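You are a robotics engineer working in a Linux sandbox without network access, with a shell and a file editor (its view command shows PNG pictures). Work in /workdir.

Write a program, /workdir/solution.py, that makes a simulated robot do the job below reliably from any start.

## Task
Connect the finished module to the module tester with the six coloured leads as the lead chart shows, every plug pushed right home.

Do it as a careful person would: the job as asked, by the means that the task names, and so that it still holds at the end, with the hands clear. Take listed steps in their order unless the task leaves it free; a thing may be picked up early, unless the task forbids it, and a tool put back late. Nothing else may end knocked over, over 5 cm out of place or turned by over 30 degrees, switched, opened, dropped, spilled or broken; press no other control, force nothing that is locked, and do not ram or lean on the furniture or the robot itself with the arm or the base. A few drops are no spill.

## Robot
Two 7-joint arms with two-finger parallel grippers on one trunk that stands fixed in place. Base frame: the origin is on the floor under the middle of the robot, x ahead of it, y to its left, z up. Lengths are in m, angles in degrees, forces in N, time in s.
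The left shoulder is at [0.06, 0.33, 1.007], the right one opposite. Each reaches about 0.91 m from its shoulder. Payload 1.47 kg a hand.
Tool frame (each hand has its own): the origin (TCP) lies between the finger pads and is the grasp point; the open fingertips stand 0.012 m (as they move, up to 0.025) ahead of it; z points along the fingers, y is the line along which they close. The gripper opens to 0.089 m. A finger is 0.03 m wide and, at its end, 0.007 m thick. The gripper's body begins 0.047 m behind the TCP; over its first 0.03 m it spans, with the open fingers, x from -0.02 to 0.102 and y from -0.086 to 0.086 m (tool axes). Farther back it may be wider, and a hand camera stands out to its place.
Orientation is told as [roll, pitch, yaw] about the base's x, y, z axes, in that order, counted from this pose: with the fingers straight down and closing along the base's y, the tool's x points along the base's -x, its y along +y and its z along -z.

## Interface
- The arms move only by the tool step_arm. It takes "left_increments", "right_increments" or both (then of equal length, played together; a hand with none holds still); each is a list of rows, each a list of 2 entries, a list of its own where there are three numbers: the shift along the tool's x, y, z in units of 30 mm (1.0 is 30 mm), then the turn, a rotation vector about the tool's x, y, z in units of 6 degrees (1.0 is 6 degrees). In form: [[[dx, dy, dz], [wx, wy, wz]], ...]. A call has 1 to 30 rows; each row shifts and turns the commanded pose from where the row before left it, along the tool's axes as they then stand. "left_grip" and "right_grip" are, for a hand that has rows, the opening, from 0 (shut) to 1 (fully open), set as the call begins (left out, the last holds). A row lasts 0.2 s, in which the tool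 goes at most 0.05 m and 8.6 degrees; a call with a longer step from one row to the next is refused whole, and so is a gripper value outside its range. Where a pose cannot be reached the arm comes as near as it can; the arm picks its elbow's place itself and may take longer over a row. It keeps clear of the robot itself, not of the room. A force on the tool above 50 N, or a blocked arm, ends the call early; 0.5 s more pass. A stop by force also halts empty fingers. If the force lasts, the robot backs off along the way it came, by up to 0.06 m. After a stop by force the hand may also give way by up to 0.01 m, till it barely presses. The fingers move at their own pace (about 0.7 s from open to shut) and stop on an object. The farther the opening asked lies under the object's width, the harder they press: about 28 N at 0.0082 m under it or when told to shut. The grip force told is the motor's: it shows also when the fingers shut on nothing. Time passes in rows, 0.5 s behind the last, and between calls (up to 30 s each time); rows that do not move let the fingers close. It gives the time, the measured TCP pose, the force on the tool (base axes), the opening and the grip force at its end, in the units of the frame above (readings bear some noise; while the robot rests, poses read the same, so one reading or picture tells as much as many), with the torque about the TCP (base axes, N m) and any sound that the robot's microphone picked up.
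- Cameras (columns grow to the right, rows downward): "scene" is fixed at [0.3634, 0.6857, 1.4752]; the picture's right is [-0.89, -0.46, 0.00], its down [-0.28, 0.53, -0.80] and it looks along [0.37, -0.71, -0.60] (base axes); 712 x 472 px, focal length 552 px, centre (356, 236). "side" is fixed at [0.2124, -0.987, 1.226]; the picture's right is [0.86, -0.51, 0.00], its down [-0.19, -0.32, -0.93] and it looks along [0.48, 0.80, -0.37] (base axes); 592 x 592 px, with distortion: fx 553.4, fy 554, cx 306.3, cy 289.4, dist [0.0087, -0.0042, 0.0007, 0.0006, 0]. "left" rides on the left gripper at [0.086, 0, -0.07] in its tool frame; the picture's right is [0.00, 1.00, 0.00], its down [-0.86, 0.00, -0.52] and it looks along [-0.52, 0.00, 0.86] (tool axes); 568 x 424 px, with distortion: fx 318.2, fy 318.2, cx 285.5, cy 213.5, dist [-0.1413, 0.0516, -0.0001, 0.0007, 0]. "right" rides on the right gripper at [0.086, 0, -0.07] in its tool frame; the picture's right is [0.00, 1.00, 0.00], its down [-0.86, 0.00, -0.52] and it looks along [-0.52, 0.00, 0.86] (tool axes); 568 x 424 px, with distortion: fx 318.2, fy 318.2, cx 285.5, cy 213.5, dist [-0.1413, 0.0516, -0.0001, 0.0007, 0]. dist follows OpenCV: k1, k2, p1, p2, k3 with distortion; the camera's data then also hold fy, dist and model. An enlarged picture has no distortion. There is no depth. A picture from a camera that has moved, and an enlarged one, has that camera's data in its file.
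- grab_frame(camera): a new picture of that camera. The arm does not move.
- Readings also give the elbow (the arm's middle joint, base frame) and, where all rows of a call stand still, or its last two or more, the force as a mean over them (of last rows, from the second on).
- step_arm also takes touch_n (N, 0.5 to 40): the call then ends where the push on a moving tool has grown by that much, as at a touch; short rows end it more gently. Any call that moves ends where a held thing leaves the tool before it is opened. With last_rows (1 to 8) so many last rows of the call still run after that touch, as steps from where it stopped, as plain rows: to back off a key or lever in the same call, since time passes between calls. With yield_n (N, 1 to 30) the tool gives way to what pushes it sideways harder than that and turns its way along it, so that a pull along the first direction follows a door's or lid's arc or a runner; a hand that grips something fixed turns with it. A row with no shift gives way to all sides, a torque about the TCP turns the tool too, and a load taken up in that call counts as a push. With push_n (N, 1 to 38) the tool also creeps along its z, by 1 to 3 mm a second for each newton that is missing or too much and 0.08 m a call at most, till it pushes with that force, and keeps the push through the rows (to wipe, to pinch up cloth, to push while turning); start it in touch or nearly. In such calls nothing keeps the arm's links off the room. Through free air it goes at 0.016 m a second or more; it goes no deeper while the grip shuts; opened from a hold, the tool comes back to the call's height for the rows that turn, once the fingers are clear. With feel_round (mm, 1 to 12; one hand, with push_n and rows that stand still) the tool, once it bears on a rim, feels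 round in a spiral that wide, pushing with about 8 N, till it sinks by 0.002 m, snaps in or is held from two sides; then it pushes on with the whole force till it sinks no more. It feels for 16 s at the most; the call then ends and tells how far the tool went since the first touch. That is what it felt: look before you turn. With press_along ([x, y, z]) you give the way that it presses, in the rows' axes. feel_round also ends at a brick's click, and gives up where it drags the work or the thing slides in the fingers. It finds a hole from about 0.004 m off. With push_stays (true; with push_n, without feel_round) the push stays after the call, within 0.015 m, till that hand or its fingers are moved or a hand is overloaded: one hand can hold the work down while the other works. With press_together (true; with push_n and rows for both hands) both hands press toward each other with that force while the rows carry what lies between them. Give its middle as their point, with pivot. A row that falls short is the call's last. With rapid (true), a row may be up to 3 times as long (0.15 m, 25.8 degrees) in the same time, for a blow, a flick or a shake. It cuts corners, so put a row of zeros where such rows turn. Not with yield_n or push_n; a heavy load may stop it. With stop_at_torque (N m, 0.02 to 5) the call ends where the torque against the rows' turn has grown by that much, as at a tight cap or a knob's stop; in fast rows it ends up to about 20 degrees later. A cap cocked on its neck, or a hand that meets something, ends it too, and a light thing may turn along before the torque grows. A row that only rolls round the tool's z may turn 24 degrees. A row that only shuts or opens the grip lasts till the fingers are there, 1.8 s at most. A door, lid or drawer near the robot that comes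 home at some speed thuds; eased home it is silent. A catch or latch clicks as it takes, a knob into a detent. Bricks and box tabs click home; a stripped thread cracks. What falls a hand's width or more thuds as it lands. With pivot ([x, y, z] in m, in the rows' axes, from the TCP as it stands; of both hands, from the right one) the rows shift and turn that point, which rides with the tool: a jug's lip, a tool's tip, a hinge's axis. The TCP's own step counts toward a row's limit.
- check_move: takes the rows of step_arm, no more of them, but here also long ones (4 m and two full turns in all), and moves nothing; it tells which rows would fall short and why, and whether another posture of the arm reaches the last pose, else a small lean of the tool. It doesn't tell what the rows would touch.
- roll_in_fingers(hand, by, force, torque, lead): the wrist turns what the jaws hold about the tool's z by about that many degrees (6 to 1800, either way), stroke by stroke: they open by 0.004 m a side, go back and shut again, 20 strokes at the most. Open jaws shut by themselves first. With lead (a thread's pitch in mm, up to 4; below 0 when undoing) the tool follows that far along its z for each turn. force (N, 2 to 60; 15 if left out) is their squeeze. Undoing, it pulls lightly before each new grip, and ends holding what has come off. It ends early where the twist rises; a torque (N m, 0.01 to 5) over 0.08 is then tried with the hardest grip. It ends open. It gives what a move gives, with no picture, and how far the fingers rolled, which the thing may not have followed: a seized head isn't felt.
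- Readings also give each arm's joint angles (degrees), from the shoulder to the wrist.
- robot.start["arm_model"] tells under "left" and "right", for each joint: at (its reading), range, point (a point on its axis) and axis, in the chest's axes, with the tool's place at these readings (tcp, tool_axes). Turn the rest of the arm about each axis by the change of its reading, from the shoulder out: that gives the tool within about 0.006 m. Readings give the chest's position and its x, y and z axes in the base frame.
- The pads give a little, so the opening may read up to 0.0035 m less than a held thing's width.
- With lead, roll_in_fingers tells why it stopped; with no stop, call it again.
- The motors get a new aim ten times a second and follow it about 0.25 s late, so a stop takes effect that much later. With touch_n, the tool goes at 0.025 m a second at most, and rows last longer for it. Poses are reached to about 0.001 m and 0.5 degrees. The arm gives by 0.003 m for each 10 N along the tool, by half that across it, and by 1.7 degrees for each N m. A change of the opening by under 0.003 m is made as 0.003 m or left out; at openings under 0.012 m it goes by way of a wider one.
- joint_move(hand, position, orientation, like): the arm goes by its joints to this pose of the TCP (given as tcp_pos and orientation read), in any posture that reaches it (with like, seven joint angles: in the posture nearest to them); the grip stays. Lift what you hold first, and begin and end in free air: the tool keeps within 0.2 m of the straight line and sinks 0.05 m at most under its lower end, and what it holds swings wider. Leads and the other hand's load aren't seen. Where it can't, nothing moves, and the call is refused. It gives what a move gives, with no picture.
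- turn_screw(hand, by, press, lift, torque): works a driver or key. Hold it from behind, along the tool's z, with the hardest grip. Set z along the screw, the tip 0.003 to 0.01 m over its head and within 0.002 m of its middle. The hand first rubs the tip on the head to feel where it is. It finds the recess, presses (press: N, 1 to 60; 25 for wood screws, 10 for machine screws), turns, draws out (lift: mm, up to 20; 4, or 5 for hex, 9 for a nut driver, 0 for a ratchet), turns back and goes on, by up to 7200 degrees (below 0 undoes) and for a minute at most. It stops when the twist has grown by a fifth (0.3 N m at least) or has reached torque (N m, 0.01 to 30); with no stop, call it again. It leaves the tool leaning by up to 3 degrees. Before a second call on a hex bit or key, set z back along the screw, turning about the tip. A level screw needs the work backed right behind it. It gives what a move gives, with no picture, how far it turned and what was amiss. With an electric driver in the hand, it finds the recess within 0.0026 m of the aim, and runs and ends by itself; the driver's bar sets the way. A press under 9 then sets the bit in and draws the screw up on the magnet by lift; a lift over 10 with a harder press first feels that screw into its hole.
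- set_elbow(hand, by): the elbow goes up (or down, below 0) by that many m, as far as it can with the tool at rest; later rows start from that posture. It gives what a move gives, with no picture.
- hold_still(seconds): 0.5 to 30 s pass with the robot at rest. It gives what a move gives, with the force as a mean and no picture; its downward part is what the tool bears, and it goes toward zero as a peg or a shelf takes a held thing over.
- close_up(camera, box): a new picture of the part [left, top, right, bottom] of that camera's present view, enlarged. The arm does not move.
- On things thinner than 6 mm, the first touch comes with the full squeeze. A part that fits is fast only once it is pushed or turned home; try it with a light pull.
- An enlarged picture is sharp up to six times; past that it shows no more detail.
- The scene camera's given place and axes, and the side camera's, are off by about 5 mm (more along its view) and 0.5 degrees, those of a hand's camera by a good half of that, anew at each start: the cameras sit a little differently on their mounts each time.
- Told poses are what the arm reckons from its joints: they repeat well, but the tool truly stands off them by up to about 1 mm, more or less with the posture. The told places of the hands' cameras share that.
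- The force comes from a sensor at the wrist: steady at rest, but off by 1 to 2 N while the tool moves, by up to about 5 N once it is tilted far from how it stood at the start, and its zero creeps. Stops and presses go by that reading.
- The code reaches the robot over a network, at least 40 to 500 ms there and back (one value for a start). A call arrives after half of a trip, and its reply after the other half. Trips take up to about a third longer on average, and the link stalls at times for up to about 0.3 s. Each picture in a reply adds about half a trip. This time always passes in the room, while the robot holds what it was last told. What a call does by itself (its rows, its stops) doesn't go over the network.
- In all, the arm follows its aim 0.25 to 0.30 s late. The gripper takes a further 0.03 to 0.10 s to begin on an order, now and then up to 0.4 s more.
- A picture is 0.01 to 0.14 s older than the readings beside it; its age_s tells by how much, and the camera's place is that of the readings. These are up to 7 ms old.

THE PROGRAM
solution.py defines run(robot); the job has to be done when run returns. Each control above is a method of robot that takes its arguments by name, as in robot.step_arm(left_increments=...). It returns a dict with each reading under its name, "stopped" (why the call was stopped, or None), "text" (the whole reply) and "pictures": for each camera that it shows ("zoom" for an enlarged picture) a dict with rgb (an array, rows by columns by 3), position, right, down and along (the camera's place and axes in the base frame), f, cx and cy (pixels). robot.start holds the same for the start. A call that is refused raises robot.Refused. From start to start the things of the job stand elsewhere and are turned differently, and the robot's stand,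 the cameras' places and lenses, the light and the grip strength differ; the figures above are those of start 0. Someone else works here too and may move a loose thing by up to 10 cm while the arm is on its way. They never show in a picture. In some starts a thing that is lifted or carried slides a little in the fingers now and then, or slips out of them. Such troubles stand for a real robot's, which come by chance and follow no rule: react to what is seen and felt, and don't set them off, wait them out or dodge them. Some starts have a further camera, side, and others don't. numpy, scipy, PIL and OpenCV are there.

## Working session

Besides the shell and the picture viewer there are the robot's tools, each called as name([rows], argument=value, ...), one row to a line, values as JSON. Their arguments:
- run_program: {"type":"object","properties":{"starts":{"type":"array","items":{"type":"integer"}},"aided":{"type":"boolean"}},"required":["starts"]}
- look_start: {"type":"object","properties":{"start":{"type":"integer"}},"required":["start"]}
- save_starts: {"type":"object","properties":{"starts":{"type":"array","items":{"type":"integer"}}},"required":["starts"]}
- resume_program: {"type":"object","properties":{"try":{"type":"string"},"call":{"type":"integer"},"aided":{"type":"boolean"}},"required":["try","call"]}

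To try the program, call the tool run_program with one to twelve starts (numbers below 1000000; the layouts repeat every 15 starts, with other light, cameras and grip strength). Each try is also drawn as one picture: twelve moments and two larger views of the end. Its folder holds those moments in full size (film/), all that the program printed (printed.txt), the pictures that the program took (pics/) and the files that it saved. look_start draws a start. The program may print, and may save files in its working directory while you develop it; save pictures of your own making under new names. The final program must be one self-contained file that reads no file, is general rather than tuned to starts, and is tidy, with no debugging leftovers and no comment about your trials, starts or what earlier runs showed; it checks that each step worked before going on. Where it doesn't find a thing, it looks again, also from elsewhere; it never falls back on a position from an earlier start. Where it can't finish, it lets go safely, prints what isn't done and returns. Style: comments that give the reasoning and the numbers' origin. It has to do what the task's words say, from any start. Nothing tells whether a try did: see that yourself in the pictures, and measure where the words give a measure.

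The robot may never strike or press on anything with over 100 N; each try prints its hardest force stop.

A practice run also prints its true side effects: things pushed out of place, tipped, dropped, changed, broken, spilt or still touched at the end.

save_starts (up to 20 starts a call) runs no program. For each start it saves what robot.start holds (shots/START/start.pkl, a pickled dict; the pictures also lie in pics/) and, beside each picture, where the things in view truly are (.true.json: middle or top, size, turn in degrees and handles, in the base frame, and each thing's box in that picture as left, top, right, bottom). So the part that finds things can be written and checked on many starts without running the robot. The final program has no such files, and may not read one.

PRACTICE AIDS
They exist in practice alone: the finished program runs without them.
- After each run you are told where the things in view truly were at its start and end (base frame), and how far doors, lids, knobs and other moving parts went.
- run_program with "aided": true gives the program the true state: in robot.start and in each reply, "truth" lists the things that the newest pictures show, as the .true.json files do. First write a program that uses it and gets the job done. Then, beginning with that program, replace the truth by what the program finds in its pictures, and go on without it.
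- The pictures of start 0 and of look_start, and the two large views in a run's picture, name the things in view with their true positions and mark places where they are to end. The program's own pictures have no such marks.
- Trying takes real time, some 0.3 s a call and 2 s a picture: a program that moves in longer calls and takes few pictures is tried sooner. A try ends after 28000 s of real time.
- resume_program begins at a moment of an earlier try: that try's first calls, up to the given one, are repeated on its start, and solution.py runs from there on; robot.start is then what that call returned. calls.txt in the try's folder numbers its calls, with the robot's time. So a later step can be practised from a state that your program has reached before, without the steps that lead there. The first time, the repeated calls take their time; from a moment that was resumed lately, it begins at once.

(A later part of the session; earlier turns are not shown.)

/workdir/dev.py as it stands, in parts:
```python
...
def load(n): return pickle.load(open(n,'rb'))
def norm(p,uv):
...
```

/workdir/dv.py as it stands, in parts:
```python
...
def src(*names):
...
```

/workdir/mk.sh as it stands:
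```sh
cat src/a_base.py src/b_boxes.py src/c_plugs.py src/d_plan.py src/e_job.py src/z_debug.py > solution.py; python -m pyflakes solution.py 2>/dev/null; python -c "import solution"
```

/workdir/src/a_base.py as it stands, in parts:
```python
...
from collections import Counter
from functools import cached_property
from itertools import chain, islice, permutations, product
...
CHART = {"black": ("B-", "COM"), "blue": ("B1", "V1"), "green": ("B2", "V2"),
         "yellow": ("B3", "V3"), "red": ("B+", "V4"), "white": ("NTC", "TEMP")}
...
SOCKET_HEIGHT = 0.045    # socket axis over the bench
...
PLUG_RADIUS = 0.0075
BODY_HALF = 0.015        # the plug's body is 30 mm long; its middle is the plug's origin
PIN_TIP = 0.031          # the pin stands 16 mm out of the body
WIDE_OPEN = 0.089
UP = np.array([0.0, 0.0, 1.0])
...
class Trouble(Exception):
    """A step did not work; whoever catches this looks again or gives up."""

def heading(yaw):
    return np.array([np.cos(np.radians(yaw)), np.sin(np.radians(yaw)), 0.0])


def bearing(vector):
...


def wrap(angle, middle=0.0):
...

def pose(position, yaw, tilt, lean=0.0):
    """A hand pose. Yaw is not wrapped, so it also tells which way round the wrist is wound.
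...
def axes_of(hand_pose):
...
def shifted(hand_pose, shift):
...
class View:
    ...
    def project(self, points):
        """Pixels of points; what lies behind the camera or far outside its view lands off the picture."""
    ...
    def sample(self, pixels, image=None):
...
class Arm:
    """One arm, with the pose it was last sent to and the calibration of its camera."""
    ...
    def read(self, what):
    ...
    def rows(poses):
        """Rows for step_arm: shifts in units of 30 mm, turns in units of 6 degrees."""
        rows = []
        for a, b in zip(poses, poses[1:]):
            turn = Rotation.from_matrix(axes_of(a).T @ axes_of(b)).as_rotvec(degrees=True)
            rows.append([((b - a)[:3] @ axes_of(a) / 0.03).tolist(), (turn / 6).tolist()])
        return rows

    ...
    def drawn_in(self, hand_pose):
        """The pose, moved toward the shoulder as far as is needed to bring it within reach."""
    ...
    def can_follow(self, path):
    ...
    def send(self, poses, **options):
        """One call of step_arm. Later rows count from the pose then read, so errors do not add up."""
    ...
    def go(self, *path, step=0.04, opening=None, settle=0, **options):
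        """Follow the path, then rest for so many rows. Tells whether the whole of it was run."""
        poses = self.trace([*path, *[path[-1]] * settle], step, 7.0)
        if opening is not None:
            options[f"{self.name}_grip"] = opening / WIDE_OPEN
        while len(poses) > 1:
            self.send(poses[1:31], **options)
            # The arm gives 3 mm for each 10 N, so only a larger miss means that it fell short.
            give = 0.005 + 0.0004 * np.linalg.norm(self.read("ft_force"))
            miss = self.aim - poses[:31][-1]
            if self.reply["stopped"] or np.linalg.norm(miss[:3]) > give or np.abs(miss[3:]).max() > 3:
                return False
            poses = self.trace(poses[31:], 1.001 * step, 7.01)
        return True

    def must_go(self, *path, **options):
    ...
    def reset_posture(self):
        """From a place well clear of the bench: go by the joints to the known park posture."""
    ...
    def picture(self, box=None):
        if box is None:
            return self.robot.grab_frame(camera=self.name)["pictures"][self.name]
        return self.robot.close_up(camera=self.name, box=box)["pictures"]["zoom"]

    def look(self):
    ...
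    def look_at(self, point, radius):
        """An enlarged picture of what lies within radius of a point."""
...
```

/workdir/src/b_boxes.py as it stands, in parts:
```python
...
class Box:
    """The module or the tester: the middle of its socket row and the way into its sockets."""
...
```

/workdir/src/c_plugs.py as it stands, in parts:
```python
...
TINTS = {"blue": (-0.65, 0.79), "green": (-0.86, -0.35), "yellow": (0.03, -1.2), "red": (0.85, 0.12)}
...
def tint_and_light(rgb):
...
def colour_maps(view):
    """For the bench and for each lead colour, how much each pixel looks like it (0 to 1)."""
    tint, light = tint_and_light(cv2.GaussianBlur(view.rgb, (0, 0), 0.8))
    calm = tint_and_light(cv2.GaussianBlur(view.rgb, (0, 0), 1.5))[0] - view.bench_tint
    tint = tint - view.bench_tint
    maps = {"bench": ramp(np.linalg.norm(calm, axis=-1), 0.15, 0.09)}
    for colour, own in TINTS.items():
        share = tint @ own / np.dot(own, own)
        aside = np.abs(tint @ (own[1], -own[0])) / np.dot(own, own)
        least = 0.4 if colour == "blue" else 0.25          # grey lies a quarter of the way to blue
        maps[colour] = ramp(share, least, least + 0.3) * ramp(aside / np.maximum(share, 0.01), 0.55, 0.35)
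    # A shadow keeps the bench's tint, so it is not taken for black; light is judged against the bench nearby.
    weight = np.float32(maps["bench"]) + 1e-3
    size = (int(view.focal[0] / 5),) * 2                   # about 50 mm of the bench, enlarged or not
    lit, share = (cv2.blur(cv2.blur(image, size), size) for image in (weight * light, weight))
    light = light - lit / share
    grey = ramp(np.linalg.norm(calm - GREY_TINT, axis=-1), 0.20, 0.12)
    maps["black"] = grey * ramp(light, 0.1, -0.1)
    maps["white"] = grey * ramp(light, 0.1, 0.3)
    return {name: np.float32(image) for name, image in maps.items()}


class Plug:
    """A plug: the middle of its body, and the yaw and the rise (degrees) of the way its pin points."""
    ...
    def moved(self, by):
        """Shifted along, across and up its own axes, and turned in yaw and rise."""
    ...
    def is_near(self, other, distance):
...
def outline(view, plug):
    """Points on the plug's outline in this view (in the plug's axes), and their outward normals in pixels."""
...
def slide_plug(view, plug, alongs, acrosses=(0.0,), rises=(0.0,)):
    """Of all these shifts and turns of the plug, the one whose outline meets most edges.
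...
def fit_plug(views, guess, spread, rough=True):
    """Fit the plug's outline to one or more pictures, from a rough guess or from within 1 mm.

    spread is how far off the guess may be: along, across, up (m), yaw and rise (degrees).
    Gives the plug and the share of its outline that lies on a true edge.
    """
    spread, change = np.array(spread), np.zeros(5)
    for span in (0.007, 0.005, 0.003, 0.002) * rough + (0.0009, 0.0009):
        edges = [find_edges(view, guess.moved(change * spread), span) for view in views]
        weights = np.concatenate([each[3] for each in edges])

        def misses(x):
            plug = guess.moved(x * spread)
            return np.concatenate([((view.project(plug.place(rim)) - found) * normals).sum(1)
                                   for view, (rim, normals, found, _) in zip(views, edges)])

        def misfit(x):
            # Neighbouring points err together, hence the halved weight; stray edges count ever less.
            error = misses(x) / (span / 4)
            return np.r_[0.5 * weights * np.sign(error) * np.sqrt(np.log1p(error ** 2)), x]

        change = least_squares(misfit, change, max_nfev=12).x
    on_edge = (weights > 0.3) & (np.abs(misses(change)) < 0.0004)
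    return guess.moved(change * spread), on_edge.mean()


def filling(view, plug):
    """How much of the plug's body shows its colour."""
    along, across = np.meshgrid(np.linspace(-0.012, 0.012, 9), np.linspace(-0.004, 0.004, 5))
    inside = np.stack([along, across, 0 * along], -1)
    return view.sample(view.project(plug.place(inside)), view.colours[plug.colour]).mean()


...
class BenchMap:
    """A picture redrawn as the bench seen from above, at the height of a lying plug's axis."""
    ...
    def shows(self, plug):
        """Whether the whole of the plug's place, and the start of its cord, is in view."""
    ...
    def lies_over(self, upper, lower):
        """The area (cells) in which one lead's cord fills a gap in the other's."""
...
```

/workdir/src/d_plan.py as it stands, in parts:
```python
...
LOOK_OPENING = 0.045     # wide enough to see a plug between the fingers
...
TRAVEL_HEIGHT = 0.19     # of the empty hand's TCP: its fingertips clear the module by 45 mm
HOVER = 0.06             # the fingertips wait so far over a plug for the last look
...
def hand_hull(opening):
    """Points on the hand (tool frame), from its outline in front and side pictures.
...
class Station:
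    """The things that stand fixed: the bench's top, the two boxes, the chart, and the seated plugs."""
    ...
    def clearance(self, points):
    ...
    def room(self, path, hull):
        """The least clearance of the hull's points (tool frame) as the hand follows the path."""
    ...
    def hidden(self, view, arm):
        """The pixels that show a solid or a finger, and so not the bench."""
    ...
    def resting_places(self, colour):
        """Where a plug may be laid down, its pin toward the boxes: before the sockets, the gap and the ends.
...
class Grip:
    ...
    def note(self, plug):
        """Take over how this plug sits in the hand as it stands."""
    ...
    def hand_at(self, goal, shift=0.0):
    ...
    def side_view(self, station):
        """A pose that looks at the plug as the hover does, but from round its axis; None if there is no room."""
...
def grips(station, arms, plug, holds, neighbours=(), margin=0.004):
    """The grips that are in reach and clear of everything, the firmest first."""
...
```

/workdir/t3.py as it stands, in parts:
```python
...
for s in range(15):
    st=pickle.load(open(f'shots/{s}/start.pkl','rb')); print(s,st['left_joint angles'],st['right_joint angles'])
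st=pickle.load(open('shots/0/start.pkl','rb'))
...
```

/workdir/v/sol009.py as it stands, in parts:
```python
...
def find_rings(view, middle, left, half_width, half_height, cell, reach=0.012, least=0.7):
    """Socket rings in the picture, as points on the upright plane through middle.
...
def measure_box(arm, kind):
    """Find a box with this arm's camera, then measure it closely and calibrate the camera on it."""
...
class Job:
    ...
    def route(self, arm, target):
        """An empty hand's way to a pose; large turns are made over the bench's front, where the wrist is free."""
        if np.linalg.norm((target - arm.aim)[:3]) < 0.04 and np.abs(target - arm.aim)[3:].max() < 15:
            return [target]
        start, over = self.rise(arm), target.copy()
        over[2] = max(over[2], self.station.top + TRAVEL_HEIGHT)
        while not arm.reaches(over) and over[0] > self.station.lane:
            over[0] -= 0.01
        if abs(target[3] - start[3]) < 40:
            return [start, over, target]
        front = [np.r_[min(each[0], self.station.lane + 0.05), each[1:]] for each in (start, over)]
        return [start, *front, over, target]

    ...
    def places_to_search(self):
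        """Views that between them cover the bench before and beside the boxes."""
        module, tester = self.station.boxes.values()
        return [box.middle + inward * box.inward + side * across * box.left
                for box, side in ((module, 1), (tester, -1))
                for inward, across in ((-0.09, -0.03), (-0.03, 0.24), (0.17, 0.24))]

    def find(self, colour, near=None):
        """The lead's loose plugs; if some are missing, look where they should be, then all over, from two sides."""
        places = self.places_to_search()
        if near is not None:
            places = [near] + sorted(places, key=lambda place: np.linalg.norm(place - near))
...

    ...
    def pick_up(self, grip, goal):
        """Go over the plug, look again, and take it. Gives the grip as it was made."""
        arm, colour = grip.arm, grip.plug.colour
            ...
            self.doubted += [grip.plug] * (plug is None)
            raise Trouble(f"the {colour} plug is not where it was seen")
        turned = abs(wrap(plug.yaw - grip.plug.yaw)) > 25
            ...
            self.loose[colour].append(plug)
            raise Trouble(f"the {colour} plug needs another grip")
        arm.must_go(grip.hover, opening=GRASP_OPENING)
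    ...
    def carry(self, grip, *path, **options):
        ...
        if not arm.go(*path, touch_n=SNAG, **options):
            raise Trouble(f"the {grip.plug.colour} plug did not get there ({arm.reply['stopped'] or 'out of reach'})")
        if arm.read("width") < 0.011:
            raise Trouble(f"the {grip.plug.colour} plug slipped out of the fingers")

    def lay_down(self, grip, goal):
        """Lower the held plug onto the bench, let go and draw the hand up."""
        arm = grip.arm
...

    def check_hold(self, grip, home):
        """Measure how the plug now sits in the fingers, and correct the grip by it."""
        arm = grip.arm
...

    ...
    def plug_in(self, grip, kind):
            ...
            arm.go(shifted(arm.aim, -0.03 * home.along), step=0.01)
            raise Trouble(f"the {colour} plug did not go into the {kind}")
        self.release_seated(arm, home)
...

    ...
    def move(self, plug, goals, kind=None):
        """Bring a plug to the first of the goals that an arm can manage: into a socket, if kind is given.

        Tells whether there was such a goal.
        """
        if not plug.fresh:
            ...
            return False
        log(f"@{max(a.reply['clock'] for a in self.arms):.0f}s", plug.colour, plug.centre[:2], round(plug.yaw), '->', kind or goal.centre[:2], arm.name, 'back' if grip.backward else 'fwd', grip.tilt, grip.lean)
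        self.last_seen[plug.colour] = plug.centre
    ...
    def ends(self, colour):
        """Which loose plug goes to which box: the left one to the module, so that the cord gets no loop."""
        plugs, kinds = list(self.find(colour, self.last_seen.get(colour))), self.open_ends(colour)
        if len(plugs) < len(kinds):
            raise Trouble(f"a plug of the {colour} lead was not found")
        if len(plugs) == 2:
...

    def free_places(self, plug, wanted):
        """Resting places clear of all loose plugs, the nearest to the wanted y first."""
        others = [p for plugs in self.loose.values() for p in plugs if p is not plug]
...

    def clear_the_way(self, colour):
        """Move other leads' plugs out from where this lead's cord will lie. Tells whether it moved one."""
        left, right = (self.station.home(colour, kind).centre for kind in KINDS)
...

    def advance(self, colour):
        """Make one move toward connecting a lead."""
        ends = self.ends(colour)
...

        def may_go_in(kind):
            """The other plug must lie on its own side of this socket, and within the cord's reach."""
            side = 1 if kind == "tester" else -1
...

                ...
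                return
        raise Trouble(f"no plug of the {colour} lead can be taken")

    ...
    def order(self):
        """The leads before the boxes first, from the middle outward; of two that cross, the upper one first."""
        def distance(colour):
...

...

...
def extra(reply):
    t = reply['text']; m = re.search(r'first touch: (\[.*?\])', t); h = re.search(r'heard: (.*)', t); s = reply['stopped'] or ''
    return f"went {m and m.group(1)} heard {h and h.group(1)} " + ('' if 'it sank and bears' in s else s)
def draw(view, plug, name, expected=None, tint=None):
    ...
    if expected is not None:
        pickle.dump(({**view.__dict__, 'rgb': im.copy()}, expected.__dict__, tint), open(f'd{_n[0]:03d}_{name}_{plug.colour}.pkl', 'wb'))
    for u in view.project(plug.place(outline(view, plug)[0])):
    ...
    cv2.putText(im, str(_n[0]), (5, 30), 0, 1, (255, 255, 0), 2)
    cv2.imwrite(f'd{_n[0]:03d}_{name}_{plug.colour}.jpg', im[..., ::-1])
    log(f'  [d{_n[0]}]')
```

```bash
cd /workdir; cat > src/e_job.py <<'E'


# ---------------------------------------------------------------- the job

KINDS = ("module", "tester")
SLACK = 0.38             # two plugs of a lead may be so far apart without pulling; the cord is 0.42 m long
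SNAG = 7                 # N: well over a dragged lead's pull, under the 9 that unseat a plug
FEEL = 10                # N: brings a pin two thirds of the way in, and does not twist the plug if the pin misses
PUSHES = (21, 26)        # N: a plug snaps home at about 16, and slides in the fingers from about 30
OUT = 0.0015             # a plug that stands out more is not home; before it snaps it stands out 3 mm or more


class Job:
    def __init__(self, robot):
        self.arms = [Arm(robot, "left"), Arm(robot, "right")]
        self.station = None
        self.loose = {colour: [] for colour in CHART}        # the plugs on the bench, as last seen
        self.last_seen = {}                                  # colour -> where to look first for a lost plug
        self.doubted = []                                    # what passed for a plug from afar, but not from close by
        self.failures = Counter()                            # (hold, backward) -> failed tries since a plug last moved
        self.done = set()                                    # the (colour, kind of box) that were seen right home

    # ------------------------------------------------------------ getting about

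    def route(self, arm, target):
        """An empty hand's way to a pose; large turns are made over the bench's front, where the wrist is free."""
        if np.linalg.norm((target - arm.aim)[:3]) < 0.04 and np.abs(target - arm.aim)[3:].max() < 15:
            return [target]
        start, over = (arm.drawn_in(shifted(at, max(self.station.top + TRAVEL_HEIGHT - at[2], 0) * UP))
                       for at in (arm.aim, target))
        if abs(target[3] - start[3]) < 40:
            return [start, over, target]
        front = [np.r_[min(at[0], self.station.lane + 0.05), at[1:]] for at in (start, over)]
        return [start, *front, over, target]

    def park(self, arm):
        """Out of the other arm's way, and back into the known posture, from which the arm drifts as it works."""
        for nudge in ((0, 0, 0), (-0.04, 0, 0.04), (0, 0.06 * arm.side, 0.04), (-0.06, 0.06 * arm.side, 0.06)):
            if arm.parked:
                return
            if any(nudge):
                arm.go(shifted(arm.aim, nudge))
            arm.go(*self.route(arm, arm.park_pose))
            # A move by the joints may sink by 50 mm, so it has to begin well over the boxes.
            if arm.aim[2] > self.station.top + TRAVEL_HEIGHT + 0.02:
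                with suppress(Trouble):
                    arm.reset_posture()
            if not arm.parked: log('  NOTE park', nudge, arm.aim, arm.read('joint angles'), arm.reply['stopped'])
        if not arm.parked:
            raise Trouble(f"the {arm.name} arm cannot be parked")

    def give_room(self, arm=None):
        for other in self.arms:
            if other is not arm:
                self.park(other)

    def go_to(self, arm, target, opening):
        """Bring an empty hand to a pose; if its posture does not allow that, once more from the known one."""
        self.give_room(arm)
        if not arm.go(*self.route(arm, target), opening=opening, settle=2):
            log('  NOTE go_to', arm.aim, target, arm.read('joint angles'), arm.reply['stopped'])
            self.park(arm)
            arm.must_go(*self.route(arm, target), opening=opening, settle=2)

    # ------------------------------------------------------------ looking

    def set_up(self):
        for arm in self.arms:
            arm.reset_posture()
        boxes = []
        for arm, kind in zip(self.arms, KINDS):
            box = measure_box(arm, kind)
            boxes.append(box)
            # Most of what lies right before a box is bare bench.
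            back, across = np.meshgrid(np.arange(0.02, 0.12, 0.004), np.arange(-0.1, 0.1, 0.004))
            arm.must_go(pose(box.middle - 0.12 * box.inward + 0.16 * UP, box.yaw, 0), settle=1)
            view = arm.look()
            patch = box.middle - back[..., None] * box.inward + across[..., None] * box.left - SOCKET_HEIGHT * UP
            arm.bench_tint = np.median(tint_and_light(view.sample(view.project(patch)))[0], axis=(0, 1))
            arm.must_go(arm.park_pose)
            arm.reset_posture()
        self.station = Station(*boxes)

    def bench_map(self, arm, view, middle, half_size):
        middle = np.array([*middle[:2], self.station.top + PLUG_RADIUS])
        return BenchMap(view, self.station.hidden(view, arm), middle, half_size)

    def survey(self, place, turn=0):
        """Look down on a part of the bench, and note the loose plugs there."""
        # The arm on that side does it, but near the middle one that is already out will do.
        arm = min(self.arms, key=lambda arm: abs(place[1] - arm.shoulder[1]) + 0.25 * arm.parked)
        yaw = bearing(place - arm.shoulder) + turn * arm.side
        self.go_to(arm, arm.drawn_in(pose([*(place - 0.08 * heading(yaw))[:2], self.station.top + 0.24], yaw, 8)), WIDE_OPEN)
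        view = arm.look()
        bench = self.bench_map(arm, view, place, 0.2)
        for colour in filter(self.open_ends, CHART):
            seen = [p for p in self.loose[colour] if not bench.shows(p)]
            for score, rough in bench.plugs(colour):
                plug, quality = fit_plug([view], rough, (0.006, 0.004, 0.0005, 12, 2))
                plug.trust = score + quality / 2 - 0.4 * any(plug.is_near(p, 0.015) for p in self.doubted)
                log('  seen', colour, plug.centre, round(plug.yaw), round(score, 2), round(quality, 2), true(plug))
                if plug.trust > 1.1 and bench.shows(plug) and self.station.clearance(plug.centre) > 0.004:
                    seen = [p for p in seen if not plug.is_near(p, 0.014)] + [plug]
            self.loose[colour] = sorted(seen, key=lambda p: -p.trust - 0.3 * p.fresh)[:len(self.open_ends(colour))]
        return bench

    def places_to_search(self):
        """Views that between them cover the bench before and beside the boxes."""
        module, tester = self.station.boxes.values()
        return [box.middle + inward * box.inward + side * across * box.left
                for box, side in ((module, 1), (tester, -1))
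                for inward, across in ((-0.09, -0.03), (-0.03, 0.24), (0.17, 0.24))]

    def find(self, colour):
        """The lead's loose plugs; if some are missing, look where they should be, then all over, from two sides."""
        near = self.last_seen.get(colour, self.station.gap)
        places = [near] + sorted(self.places_to_search(), key=lambda place: np.linalg.norm(place - near))
        for turn, place in product((0, 50), places):
            if len(self.loose[colour]) == len(self.open_ends(colour)):
                break
            self.survey(place, turn)
        return self.loose[colour]

    def look_closely(self, grip):
        """From two sides, which shows how high it lies and how it is tilted: the plug as it lies now, or None."""
        arm, expected = grip.arm, grip.plug
        side = grip.side_view(self.station)
        views = []
        if side is not None and arm.can_follow([*self.route(arm, side), grip.hover]):
            self.go_to(arm, side, LOOK_OPENING)
            views.append(arm.look_at(expected.centre, 0.06))
            arm.must_go(grip.hover, settle=2)
        else:
            self.go_to(arm, grip.hover, LOOK_OPENING)
        views.append(arm.look_at(expected.centre, 0.06))
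        bench = self.bench_map(arm, views[-1], expected.centre, 0.06)
        plug, quality = place_plug(views, expected, [p for _, p in bench.plugs(expected.colour)])
        log('  hover', len(views), 'q', round(quality, 2), 'moved', (plug.centre - expected.centre) @ expected.axes * 1000, round(wrap(plug.yaw - expected.yaw)), 'rise', round(plug.rise, 1), 'z', round((plug.centre[2] - self.station.top) * 1000, 1), true(plug))
        draw(views, plug, 'hover', expected, [p for _, p in bench.plugs(expected.colour)])
        return plug if quality > 0.5 and filling(views[-1], plug) > 0.35 else None

    def check_hold(self, grip):
        """Measure how the plug now sits in the fingers, and correct the grip by it."""
        arm = grip.arm
        expected = Plug(grip.plug.colour, arm.aim[:3] + axes_of(arm.aim) @ grip.held, arm.aim[3], arm.aim[4] - grip.tilt)
        view = arm.look_at(expected.centre, 0.04)
        plug = slide_plug(view, expected, np.arange(-0.008, 0.008, 0.0003), rises=range(-21, 22, 3))
        plug, quality = fit_plug([view], plug, (0.002, 0.0007, 0.001, 0.7, 3), rough=False)
        slid = (plug.centre - expected.centre) @ expected.axes
        log('  in hand', slid * 1000, 'rise', round(plug.rise - expected.rise, 1), 'yaw', round(plug.yaw - expected.yaw, 1), 'q', round(quality, 2), arm.read('width'), true(plug))
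        draw([view], plug, 'hand', expected)
        if quality < 0.4 or slid[0] < -0.004 or abs(plug.rise - expected.rise) > 12:
            raise Trouble(f"the {plug.colour} plug sits badly in the fingers")
        grip.note(plug)

    def check_socket(self, arm, colour, kind):
        """Find the socket's hole between the fingers, and give the plug's home as this posture of the arm has it."""
        box, home = self.station.boxes[kind], self.station.home(colour, kind)
        socket = home.centre + BODY_HALF * home.along
        view = arm.look_at(socket, 0.04)
        rays = find_rings(view, socket, box.left, 0.018, 0.016, 0.0003, reach=0.006, least=0.75) - view.at
        offsets = view.at + rays * (socket[2] - view.at[2]) / rays[:, 2:] - socket
        draw([view], home, 'socket', home)
        log('  socket', offsets @ home.axes * 1000)
        if len(offsets) != 1:
            return home
        if np.linalg.norm(offsets[0]) > 0.004:               # more than the arm errs: the box has slid
            self.station.boxes[kind] = Box(kind, box.middle + offsets[0], box.yaw)
            return self.station.home(colour, kind)
        return home.moved(np.array([0, offsets[0] @ box.left, 0, 0, 0]))

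    def gap_at(self, arm, home):
        """How far a plug stands out from home; None if it is not in its socket.

        The hand is turned aside, so that its camera looks down nearly along the box's front.
        """
        target = arm.drawn_in(pose(home.centre + 0.12 * UP, home.yaw + 60 * arm.side, 0))
        if np.linalg.norm((target - arm.aim)[:3]) < 0.1 and arm.aim[2] > target[2] - 0.01:
            arm.must_go(target, opening=LOOK_OPENING, settle=2)
        else:
            self.go_to(arm, target, LOOK_OPENING)
        view = arm.look_at(home.centre, 0.05)
        plug = slide_plug(view, home, np.arange(-0.016, 0.004, 0.0004), acrosses=np.arange(-0.003, 0.0031, 0.0005))
        plug, quality = fit_plug([view], plug, (0.001, 0.001, 0.0005, 1.5, 1.5), rough=False)
        gap = (home.centre - plug.centre) @ home.along
        log('  seat', home.colour, 'gap', round(gap * 1000, 2), 'q', round(quality, 2), 'fill', round(filling(view, plug), 2), true(plug))
        draw([view], plug, 'seat', home)
        return gap if quality > 0.45 and filling(view, plug) > 0.3 else None

    # ------------------------------------------------------------ handling

    def neighbours(self, plug):
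        return [other for other in chain(*self.loose.values()) if other is not plug]

    def take(self, grip):
        """From the hover: go down until the fingertips are past the plug's axis or meet the bench, and grip."""
        arm = grip.arm
        arm.must_go(grip.hover, opening=grip.opening)
        arm.must_go(shifted(grip.grasp, -0.024 * grip.down), settle=1)
        if arm.go(shifted(grip.grasp, -0.004 * grip.down), step=0.004, touch_n=3):
            arm.go(shifted(grip.grasp, 0.001 * grip.down), step=0.001, touch_n=2)
        short = (grip.grasp - arm.aim)[:3] @ grip.down
        arm.go(shifted(arm.aim, -0.0005 * grip.down))
        # The pads give a little; a cord caught with the plug would add 4 mm.
        if short < 0.0065 and -0.003 < arm.grip(0.0) - grip.thickness < 0.0015:
            log('  took: short', round(short * 1000, 1), arm.read('width'))
            grip.note(grip.plug)
            return
        log('  missed: short', round(short * 1000, 1), arm.read('width'))
        arm.grip(grip.opening + 0.003)
        arm.go(grip.hover)
        raise Trouble(f"the {grip.plug.colour} plug was not gripped cleanly")

    def pick_up(self, grip, goal):
        """Go over the plug, look again, and take it. Gives the grip as it was made."""
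        arm, colour = grip.arm, grip.plug.colour
        plug = self.look_closely(grip)
        self.loose[colour].remove(grip.plug)
        if plug is None or not plug.is_near(grip.plug, 0.025):
            # If one plug has moved, the other may have too.
            self.loose[colour] = []
            self.doubted += [grip.plug] * (plug is None)
            raise Trouble(f"the {colour} plug is not where it was seen")
        self.loose[colour].append(plug)
        self.failures[grip.hold, grip.backward] += 1         # until the plug is in the hand
        options = grips(self.station, [arm], plug, [grip.hold], self.neighbours(plug), margin=0.002)
        for other in sorted(options, key=lambda other: abs(other.tilt - grip.tilt) + 2 * abs(other.lean)):
            path = other.backward == grip.backward and abs(other.yaw - grip.yaw) < 45 and other.carry(self.station, goal)
            if (path and self.station.room([arm.aim, other.hover], hand_hull(LOOK_OPENING)) > 0.002
                    and arm.can_follow([other.hover, other.grasp, *path])):
                self.take(other)
                self.loose[colour].remove(plug)
                self.failures.clear()
                other.path = path
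                return other
        raise Trouble(f"the {colour} plug needs another grip")

    def carry(self, grip, *path, **options):
        arm = grip.arm
        if not arm.go(*path, touch_n=SNAG, **options):
            raise Trouble(f"the {grip.plug.colour} plug did not get there ({arm.reply['stopped'] or 'out of reach'})")
        if arm.read("width") < 0.65 * grip.thickness:
            raise Trouble(f"the {grip.plug.colour} plug slipped out of the fingers")

    def lay_down(self, grip, goal):
        """Lower the held plug onto the bench, let go and draw the hand up."""
        arm = grip.arm
        down = grip.hand_at(goal)
        if arm.go(shifted(down, 0.012 * UP), touch_n=SNAG / 2):
            arm.go(shifted(down, -0.001 * UP), step=0.002, touch_n=2)
        log('  laid', round((arm.aim - down)[2] * 1000, 1), bool(arm.reply['stopped']))
        arm.grip(grip.opening + 0.004)
        arm.go(shifted(arm.aim, HOVER * UP))
        self.loose[goal.colour].append(goal)

    def press(self, grip, home, force, rows, **options):
        """Push along the socket's axis. Gives how far the plug is still from home, by the hand's place."""
        arm = grip.arm
        arm.send([arm.aim] * rows, push_n=force, press_along=(home.along @ axes_of(arm.aim)).tolist(), **options)
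        short = (grip.hand_at(home) - arm.aim)[:3] @ home.axes
        log(f'  press {force}: short', short * 1000, extra(arm.reply), np.array(arm.read('ft_force')) @ home.axes)
        return short[0]

    def push_home(self, grip, home):
        """With the pin in its hole: push until the plug snaps home, ease off, let go and draw the fingers up."""
        arm = grip.arm
        for force in PUSHES:
            self.press(grip, home, force, 12)
            if "heard: snap" in arm.reply["text"]:
                break
        self.press(grip, home, 1, 8)         # else the arm, which has given by 10 mm, would spring forward
        arm.grip(grip.opening + 0.002)
        back = shifted(arm.aim, -0.002 * home.along)
        arm.must_go(back, shifted(back, 0.03 * UP), step=0.015)
        arm.go(arm.drawn_in(pose([*arm.aim[:2], home.centre[2] + 0.12], arm.aim[3], 5)))

    def plug_in(self, grip, kind):
        arm, colour = grip.arm, grip.plug.colour
        pin = PIN_TIP - BODY_HALF
        self.carry(grip, *grip.path[:-2], settle=2)
        self.check_hold(grip)
        home = self.station.home(colour, kind)
        self.carry(grip, grip.hand_at(home, -(pin + 0.02) * home.along), settle=2)
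        home = self.check_socket(arm, colour, kind)
        self.carry(grip, grip.hand_at(home, -(pin + 0.003) * home.along), step=0.004, settle=2)
        short = self.press(grip, home, FEEL, 3, feel_round=4)
        if DEBUG: draw([arm.look_at(home.centre, 0.04)], Plug(home.colour, arm.aim[:3] + axes_of(arm.aim) @ grip.held, home.yaw), 'felt')
        if short > 0.0105:                   # a pin that bears on the front is 16 mm short
            arm.go(shifted(arm.aim, -0.03 * home.along), step=0.003, touch_n=2 * SNAG)
            raise Trouble(f"the {colour} plug did not go into the {kind}")
        self.station.seated.add((colour, kind))
        self.push_home(grip, home)

    def make_sure(self, arm, colour, kind):
        """Look at a plug in its socket, and push it again as long as it stands out."""
        self.done.discard((colour, kind))
        for tries_left in (2, 1, 0):
            home = self.station.home(colour, kind)
            gap = self.gap_at(arm, home)
            if gap is not None and gap < OUT:
                self.done.add((colour, kind))
                return
            self.station.seated.discard((colour, kind))
            if gap is None:
                self.last_seen[colour] = home.centre - 0.06 * home.along
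                raise Trouble(f"the {colour} plug is not in the {kind}")
            options = grips(self.station, [arm], home.moved(np.array([-gap, 0, 0, 0, 0])), ["rear"], margin=0.002)
            self.station.seated.add((colour, kind))
            if not (options and tries_left):
                raise Trouble(f"the {colour} plug is not right home in the {kind}")
            self.go_to(arm, options[0].hover, options[0].opening)
            self.take(options[0])
            self.push_home(options[0], home)

    def let_go(self, grip):
        """After a mishap: lay down what the hand may still hold, in the lane if it is before a box, and get clear."""
        arm = grip.arm
        centre = arm.aim[:3] + axes_of(arm.aim) @ grip.held
        if self.station.clearance(centre) < 0.06 and centre[0] < self.station.lane + 0.12:
            centre[0] = self.station.lane
        centre[0] = max(centre[0], self.station.lane)
        goal = Plug(grip.plug.colour, [*centre[:2], self.station.top + PLUG_RADIUS], grip.plug.yaw + arm.aim[3] - grip.yaw)
        if arm.read("width") > 0.003:
            arm.go(grip.hand_at(goal, (centre[2] - goal.centre[2]) * UP), touch_n=2 * SNAG)
            self.lay_down(grip, goal)
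        self.loose[goal.colour] = []
        self.last_seen[goal.colour] = goal.centre

    def move(self, plug, goals, kind=None):
        """Bring a plug to the first of the goals that an arm can manage: into a socket, if kind is given.

        Tells whether there was such a goal.
        """
        colour = plug.colour
        self.last_seen[colour] = plug.centre
        if not plug.fresh:                   # forget it, so that it is looked for before anything is planned
            self.loose[colour].remove(plug)
            return True
        found = grips(self.station, self.arms, plug, ["rear"] if kind else ["body", "cone", "pin"], self.neighbours(plug))
        found = sorted((g for g in found if self.failures[g.hold, g.backward] < 2),
                       key=lambda g: self.failures[g.hold, g.backward])
        ways = ((grip, goal, path) for goal in goals for grip in found if (path := grip.carry(self.station, goal)))
        for grip, goal, path in islice(ways, 12):
            arm = grip.arm
            self.give_room(arm)
            if arm.can_follow([*self.route(arm, grip.hover), grip.grasp, *path]):
                break
            log('  cannot', arm.name, grip.backward, grip.tilt, grip.lean, round(grip.yaw))
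        else:
            return False
        log(f"@{max(a.reply['clock'] for a in self.arms):.0f}s", plug.colour, plug.centre[:2], round(plug.yaw), '->', kind or goal.centre[:2], arm.name, grip.hold, 'back' if grip.backward else 'fwd', grip.tilt, grip.lean)
        grip = self.pick_up(grip, goal)
        # Cords are springy and brush each other, so any plug may shift from here on.
        for other in chain(*self.loose.values()):
            other.fresh = False
        for other in self.loose[colour]:
            pull = other.centre - goal.centre
            if np.linalg.norm(pull) > SLACK:     # it will be dragged along
                other.centre, other.trust = goal.centre + pull * SLACK / np.linalg.norm(pull), 1.2
        try:
            if kind:
                self.plug_in(grip, kind)
            else:
                self.carry(grip, *grip.path[:-1])
                goal.fresh = False
                self.lay_down(grip, goal)
        except Trouble:
            if (colour, kind) not in self.station.seated:
                self.let_go(grip)
            raise
        if kind:
            self.make_sure(arm, colour, kind)
        self.park(arm)
        return True

    # ------------------------------------------------------------ what to do next

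    def open_ends(self, colour):
        return [kind for kind in KINDS if (colour, kind) not in self.station.seated]

    def ends(self, colour):
        """Which loose plug goes to which box: the left one to the module, so that the cord gets no loop."""
        plugs, kinds = list(self.find(colour)), self.open_ends(colour)
        if len(plugs) < len(kinds):
            raise Stuck(f"a plug of the {colour} lead was not found")
        if len(plugs) == 2:
            a, b = plugs
            side_by_side = a.is_near(b, 0.1) and a.along @ b.along > 0.7
            plugs.sort(key=lambda p: -p.centre @ (a.axes[:, 1] if side_by_side else heading(90)))
        return dict(zip(kinds, plugs))

    def free_places(self, plug, wanted):
        """Resting places clear of all loose plugs, the nearest to the wanted y first."""
        places = [place for place in self.station.resting_places(plug.colour)
                  if not any(place.is_near(other, 0.045) for other in self.neighbours(plug))
                  and (not place.is_near(plug, 0.02) or place.along @ plug.along < 0.95)]
        return sorted(places, key=lambda place: abs(place.centre[1] - wanted))

    def clear_the_way(self, colour):
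        """Move other leads' plugs out from where this lead's cord will lie. Tells whether it moved one."""
        left, right = (self.station.home(colour, kind).centre for kind in KINDS)
        for other in CHART:
            if other == colour or len(self.open_ends(other)) < 2 or not any(
                    right[1] - 0.045 < p.centre[1] < left[1] + 0.045 and p.centre[0] < left[0] for p in self.loose[other]):
                continue
            ends = self.ends(other)
            side = np.sign(np.mean([p.centre[1] for p in ends.values()]) - (left[1] + right[1]) / 2)
            edge = left[1] + 0.07 if side > 0 else right[1] - 0.07
            # The end that belongs on that side goes first, and farthest.
            for kind, plug in sorted(ends.items(), key=lambda end: side * KINDS.index(end[0])):
                wanted = side * max(side * self.station.home(other, kind).centre[1] - 0.04, side * edge)
                places = [place for place in self.free_places(plug, wanted) if side * (place.centre[1] - edge) > 0]
                if side * (wanted - plug.centre[1]) > 0.025 and self.move(plug, places):
                    return True
        return False

    def advance(self, colour):
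        """Make one move toward connecting a lead."""
        ends = self.ends(colour)
        homes = {kind: self.station.home(colour, kind) for kind in ends}

        def may_go_in(kind):
            """The other plug must lie on its own side of this socket, and within the cord's reach."""
            side = 1 if kind == "tester" else -1
            return all(side * (p.centre[1] - homes[kind].centre[1]) > 0.035 and p.is_near(homes[kind], SLACK)
                       for other, p in ends.items() if other != kind)

        # The plug nearer the robot goes first, else the other's cord would be laid across it.
        for kind in sorted(filter(may_go_in, ends), key=lambda kind: ends[kind].centre[0]):
            plug, home = ends[kind], homes[kind]
            handy = (place for place in self.free_places(plug, home.centre[1])
                     if any(grip.carry(self.station, home) for grip in grips(self.station, self.arms, place, ["rear"])))
            if self.move(plug, [home], kind) or self.move(plug, handy):
                return
        # The lead lies off to one side: bring the end with the longer way to the middle first.
        for kind in sorted(ends, key=lambda kind: -abs(ends[kind].centre[1] - homes[kind].centre[1])):
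            if self.move(ends[kind], self.free_places(ends[kind], self.station.gap[1])):
                return
        raise Stuck(f"no plug of the {colour} lead can be taken")

    def connect(self, colour):
        """Work on one lead until both its plugs are in, or nothing helps."""
        self.failures.clear()
        stuck = 0
        for _ in range(30):
            if not self.open_ends(colour) or stuck == 2:
                return
            try:
                self.clear_the_way(colour) or self.advance(colour)
            except Trouble as trouble:
                print(f"Looking again: {trouble}."[:150]); log('  TROUBLE', trouble)
                if isinstance(trouble, Stuck):
                    stuck += 1
                    self.loose[colour] = []
                    self.failures.clear()

    def order(self):
        """The leads before the boxes first, from the middle outward; of two that cross, the upper one first."""
        overlaps = Counter()
        for place in self.places_to_search():
            bench = self.survey(place)
            overlaps.update({pair: bench.lies_over(*pair) for pair in permutations(TINTS, 2)})
        waiting = sorted(CHART, key=lambda colour: np.mean(
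            [abs(p.centre[1] - self.station.gap[1]) for p in self.loose[colour]] or [1.0]))
        # The lead with the shortest span ends up inside the other cords' arcs, so it must precede them.
        order = [min(CHART, key=lambda c: np.linalg.norm(np.subtract(*[self.station.home(c, k).centre for k in KINDS])))]
        waiting.remove(order[0])
        order.append(waiting.pop(0))
        while waiting:
            free = [c for c in waiting if all(overlaps[o, c] <= overlaps[c, o] + 3 for o in waiting)]
            order.append((free or waiting)[0])
            waiting.remove(order[-1])
        return order

    def inspect(self):
        """Go along the sockets once more: later work may have pulled at a cord."""
        for arm, kind in zip(self.arms, KINDS):
            for colour in sorted(CHART, key=lambda colour: self.station.home(colour, kind).centre[1]):
                if (colour, kind) in self.station.seated:
                    try:
                        self.make_sure(arm, colour, kind)
                    except Trouble as trouble:
                        print(f"Looking again: {trouble}."); log('  TROUBLE', trouble)

    def work(self):
        self.set_up()
        order = self.order()
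        for _ in range(3):
            for colour in order:
                self.connect(colour)
            log('@0s inspect')
            self.inspect()
            if len(self.done) == 2 * len(CHART):
                break
        self.give_room()


def run(robot):
    job = Job(robot)
    start_debug(robot)
    job.work()
    print("done:", len(job.done), job.arms[0].reply["clock"], job.arms[1].reply["clock"])
E
python - <<'E'
p='src/a_base.py'; s=open(p).read()
s=s.replace('from functools','from contextlib import suppress\nfrom functools')
s=s.replace('''def heading(yaw):''','''class Stuck(Trouble):
    """Nothing was found that could be done, so doing the same again will hardly help."""


def heading(yaw):''')
open(p,'w').write(s)
p='src/c_plugs.py'; s=open(p).read()
s=s.replace('''def filling(view, plug):''','''def place_plug(views, expected, rough_plugs):
    """The best fit to close pictures, from several guesses: a cord may hold a plug's tail up or draw it down."""
    guesses = [p for p in rough_plugs if p.is_near(expected, 0.03)] or [expected]
    # A shiny pin and a cord can look alike, so where two looks disagree on the way round, try both.
    guesses += [Plug(p.colour, p.centre, p.yaw + 180) for p in guesses if p.along @ expected.along < 0]
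    fits = []
    for guess, (rise, raised) in product(guesses, ((0, 0), (-18, 0.005), (14, 0.002))):
        ray = (views[-1].at - guess.centre) / (views[-1].at - guess.centre)[2]
        guess = Plug(guess.colour, guess.centre + raised * ray, guess.yaw, rise)
        fits.append(fit_plug(views, guess, (0.005, 0.004, 0.002 * len(views), 10, 4 * len(views))))
    return max(fits, key=lambda fit: fit[1] - 0.002 * abs(fit[0].rise))


def filling(view, plug):''')
open(p,'w').write(s)
E
cat > src/z_debug.py <<'E'


DEBUG = True
import os, time, re, pickle
np.set_printoptions(precision=3, suppress=True, linewidth=200)
_n = [0]; _truth = [None]
def start_debug(robot):
    class Spy:
        def __init__(s, f): s.f = f
        def __call__(s, **k):
            r = s.f(**k)
            if r.get('truth') is not None and r.get('pictures'): _truth[0] = r['truth']
            if 'heard:' in r['text'] and 'push_n' not in k: log('  NOTE heard', re.search(r'heard: (.*)', r['text']).group(1), r['clock'])
            return r
    for n in ('grab_frame', 'close_up', 'step_arm'):
        try: setattr(robot, n, Spy(getattr(robot, n)))
        except Exception as e: log('nospy', e)
def true_of(plug):
    t = _truth[0]
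    if not t: return None
    if isinstance(t, dict): t = t.get('things', [])
    c = [x for x in t if x['name'] == plug.colour + ' test plug']
    if not c: return None
    x = min(c, key=lambda x: np.linalg.norm(np.array(x['centre']) - plug.centre))
    return x if np.linalg.norm(np.array(x['centre']) - plug.centre) < 0.04 else None
def true(plug):
    x = true_of(plug)
    if x is None: return ''
    return f"TRUE {((np.array(x['centre']) - plug.centre - 0.003 * plug.along) @ plug.axes * 1000).round(1)} {round(wrap(x['yaw'] + 90 - plug.yaw))} tilt {x.get('tilt')} vs {round(plug.rise)}"
def log(*a):
    with open('log.txt', 'a') as f: print(*a, file=f)
def extra(reply):
    t = reply['text']; m = re.search(r'first touch: (\[.*?\])', t); h = re.search(r'heard: (.*)', t); s = reply['stopped'] or ''
    return (f"went {m.group(1)} " if m else '') + f"heard {h and h.group(1)} " + ('' if 'it sank and bears' in s else s)
def draw(views, plug, name, expected=None, more=None):
    _n[0] += 1; ims = []
    if expected is not None:
        keep = ('at', 'axes', 'focal', 'centre', 'dist', 'bench_tint')
        pickle.dump(([{**{k: getattr(v, k) for k in keep}, 'rgb': v.rgb.astype('u1')} for v in views], expected.__dict__, [p.__dict__ for p in more or []], true_of(plug)), open(f'd{_n[0]:03d}_{name}_{plug.colour}.pkl', 'wb'))
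    for view in views:
        im = view.rgb.astype('u1').copy()
        for u in view.project(plug.place(outline(view, plug)[0])):
            cv2.circle(im, tuple(int(round(c)) for c in u), 1, (255, 0, 255), -1)
        cv2.putText(im, str(_n[0]), (5, 30), 0, 1, (255, 255, 0), 2)
        ims.append(cv2.resize(im, (im.shape[1] * 424 // im.shape[0], 424)))
    im = np.hstack([i[:, i.shape[1] // 4:-i.shape[1] // 4] for i in ims]) if len(ims) > 1 else ims[0]
    cv2.putText(im, str(_n[0]), (5, 30), 0, 1, (255, 255, 0), 2)
    cv2.imwrite(f'd{_n[0]:03d}_{name}_{plug.colour}.jpg', im[..., ::-1])
    log(f'  [d{_n[0]}]')
E
sh mk.sh
cat > t7.py <<'E'
from dv import *
import time
globals().update(src('a_base','b_boxes','c_plugs','d_plan'))
class R: start=pickle.load(open('shots/0/start.pkl','rb'))
arms=[Arm(R,'left'),Arm(R,'right')]
L=pickle.load(open('layouts.pkl','rb'))
for s,(boxes,pl) in L.items():
    st=Station(*[Box(k,*v) for k,v in boxes.items()]); out=[]; t=time.time()
    allp={c:[Plug(c,*p) for p in pl[c]] for c in CHART}
    for c in CHART:
        ps=allp[c]
        if s==11 and c=='black': ps[1].yaw-=180; ps[1]=Plug(c,ps[1].centre,ps[1].yaw)
        if (ps[0].centre-ps[1].centre)@ps[0].axes[:,1]<0: ps=ps[::-1]
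        txt=c[:3]
        for p,k in zip(ps,('module','tester')):
            nb=[q for v in allp.values() for q in v if q is not p]
            inner=(c in('blue','yellow') and k=='tester') or (c in('green','red') and k=='module')
            g=None
            if not inner: g=next((g for g in grips(st,arms,p,['rear'],nb) if g.carry(st,st.home(c,k))),None)
            if g: txt+=f' {g.arm.name[0].upper()}!'; continue
            y=st.gap[1] if inner else st.home(c,k).centre[1]
            gs=grips(st,arms,p,['body','cone','pin'],nb); goals=sorted(st.resting_places(c),key=lambda q:abs(q.centre[1]-y))[:6]
            r=next(((g,q,path) for q in goals for g in gs if (path:=g.carry(st,q))),None)
            if r:
                g,q,path=r; txt+=f' {g.arm.name[0]}{"b" if g.backward else "f"}{g.tilt}/{abs(g.lean)}'+('' if g.hold=='body' else g.hold)+(f'@{(q.centre[1]-y)*1000:.0f}' if inner and abs(q.centre[1]-y)>.015 else '')
                if inner: txt+=f'~{wrap(path[1][3]-180*g.backward):.0f}'
            else: txt+=f' NONE({len(gs)})'
        out.append(txt)
    print(s,' | '.join(out),f'{time.time()-t:.0f}s')
E
python t7.py
```

```text
0 bla rb-10/20 R! | blu lb-50/0 lb-40/0~-75 | gre rb0/26~75 R! | yel L! lb-10/0~-75 | red rb-30/0~75 rb-40/0 | whi rb-10/0 rb-50/0 4s
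1 bla lb-10/0 R! | blu L! lb-10/0~-75 | gre rb-40/16~75 R! | yel L! lb-10/0~-75 | red rb-10/0~75 R! | whi L! L! 2s
2 bla lb-10/0 R! | blu lb-40/0 lb-30/0~-75 | gre rb-10/26~75 R! | yel L! lb-30/7~-75 | red rb-10/0~75 R! | whi rb-10/0 rb-10/0 3s
3 bla lb0/20 R! | blu lb-30/0 lb-30/7~-75 | gre rb0/26~75 R! | yel L! lb-10/16~-75 | red rb-10/0~75 rb-10/0 | whi L! rb-10/12 5s
4 bla lb0/23 R! | blu L! lb-10/0~-75 | gre rb-40/12~75 R! | yel L! lb-10/0~-75 | red rb-30/0~75 rb-30/0 | whi L! rb-10/16 4s
5 bla lb0/0 R! | blu L! lb-10/0~-75 | gre rb-40/0~75 R! | yel L! lb-10/0~-75 | red rb-10/0~75 R! | whi rb-10/0 rb-10/16 3s
6 bla lb-10/0 R! | blu L! lb-30/0~-75 | gre rb-20/20~75 R! | yel L! lb-10/0~-75 | red rb-50/7~75 rb-40/0 | whi L! L! 2s
7 bla lb-10/16 R! | blu lb-40/0 lb-40/23~-75 | gre rb-10/20~75 R! | yel L! lb-10/0~-75 | red rb-10/0~75 R! | whi L! rb-10/0 3s
8 bla lb0/0 R! | blu L! lb-10/0~-75 | gre rb-50/20~75 rb-50/0 | yel L! lb-10/26~-75 | red rb-10/0~75 rb-10/0 | whi L! rb-10/20 4s
9 bla lb0/7 R! | blu lb-30/0 lb-30/0~-75 | gre rb-10/0~75 R! | yel lb-40/0 lb-30/23~-75 | red rb-30/0~75 rb-40/0 | whi L! rb-10/7 3s
10 bla R! R! | blu L! lb-10/0~-75 | gre rb-20/16~75 R! | yel lb-30/0 lb-30/0~-75 | red rb-10/0~75 R! | whi L! rb-50/0 2s
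11 bla lb0/20 R! | blu L! lb-30/0~-75 | gre rb-10/0~75 rb-10/0 | yel L! lb-30/12~-75 | red rb-40/0~75 rb-30/0 | whi L! L! 3s
12 bla lb-10/0 R! | blu L! lb-10/0~-75 | gre rb-20/0~75 rb-30/0 | yel L! lb-10/0~-75 | red rb-10/0~75 R! | whi L! L! 2s
13 bla R! R! | blu lb-40/0 lb-40/0~-75 | gre rb-20/26~75 R! | yel L! lb-10/16~-75 | red rb-20/0~75 rb-30/0 | whi rb-10/0 rb-30/0 3s
14 bla lb0/12 lb-10/0 | blu lb-10/0 lb-10/0~-75 | gre rb-30/0~75 rb-30/0 | yel L! lb-10/12~-75 | red rb-10/0~75 rb-10/0 | whi L! L! 3s
```

```bash
cd /workdir; python - <<'E'
from dv import *
globals().update(src('a_base','b_boxes','c_plugs','d_plan'))
L=pickle.load(open('layouts.pkl','rb'))
for s,(boxes,pl) in L.items():
    st=Station(*[Box(k,*v) for k,v in boxes.items()]); m,t=st.boxes.values()
    print(s,m.sockets[-1][:2],t.sockets[0][:2],round(m.yaw),round(t.yaw),round(st.lane,3),end=' | ')
E
```

```text
0 [ 0.678 -0.092] [ 0.687 -0.17 ] -3 0 0.593 | 1 [0.715 0.011] [ 0.684 -0.074] 2 -3 0.59 | 2 [ 0.655 -0.001] [ 0.707 -0.072] 2 -3 0.565 | 3 [0.657 0.004] [ 0.663 -0.074] 0 0 0.572 | 4 [0.67  0.017] [ 0.678 -0.056] 1 -9 0.562 | 5 [0.732 0.054] [ 0.682 -0.015] 5 1 0.597 | 6 [0.716 0.11 ] [0.689 0.03 ] -1 0 0.604 | 7 [0.685 0.006] [ 0.686 -0.076] 4 5 0.586 | 8 [0.666 0.106] [0.678 0.03 ] 1 2 0.579 | 9 [0.673 0.   ] [ 0.689 -0.069] 6 0 0.568 | 10 [ 0.69  -0.047] [ 0.675 -0.114] 2 -2 0.586 | 11 [0.691 0.016] [ 0.663 -0.063] 2 0 0.577 | 12 [0.691 0.   ] [ 0.669 -0.078] 1 2 0.584 | 13 [ 0.695 -0.095] [ 0.694 -0.18 ] 4 -1 0.597 | 14 [0.651 0.101] [0.686 0.034] 1 -2 0.561 | 
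```

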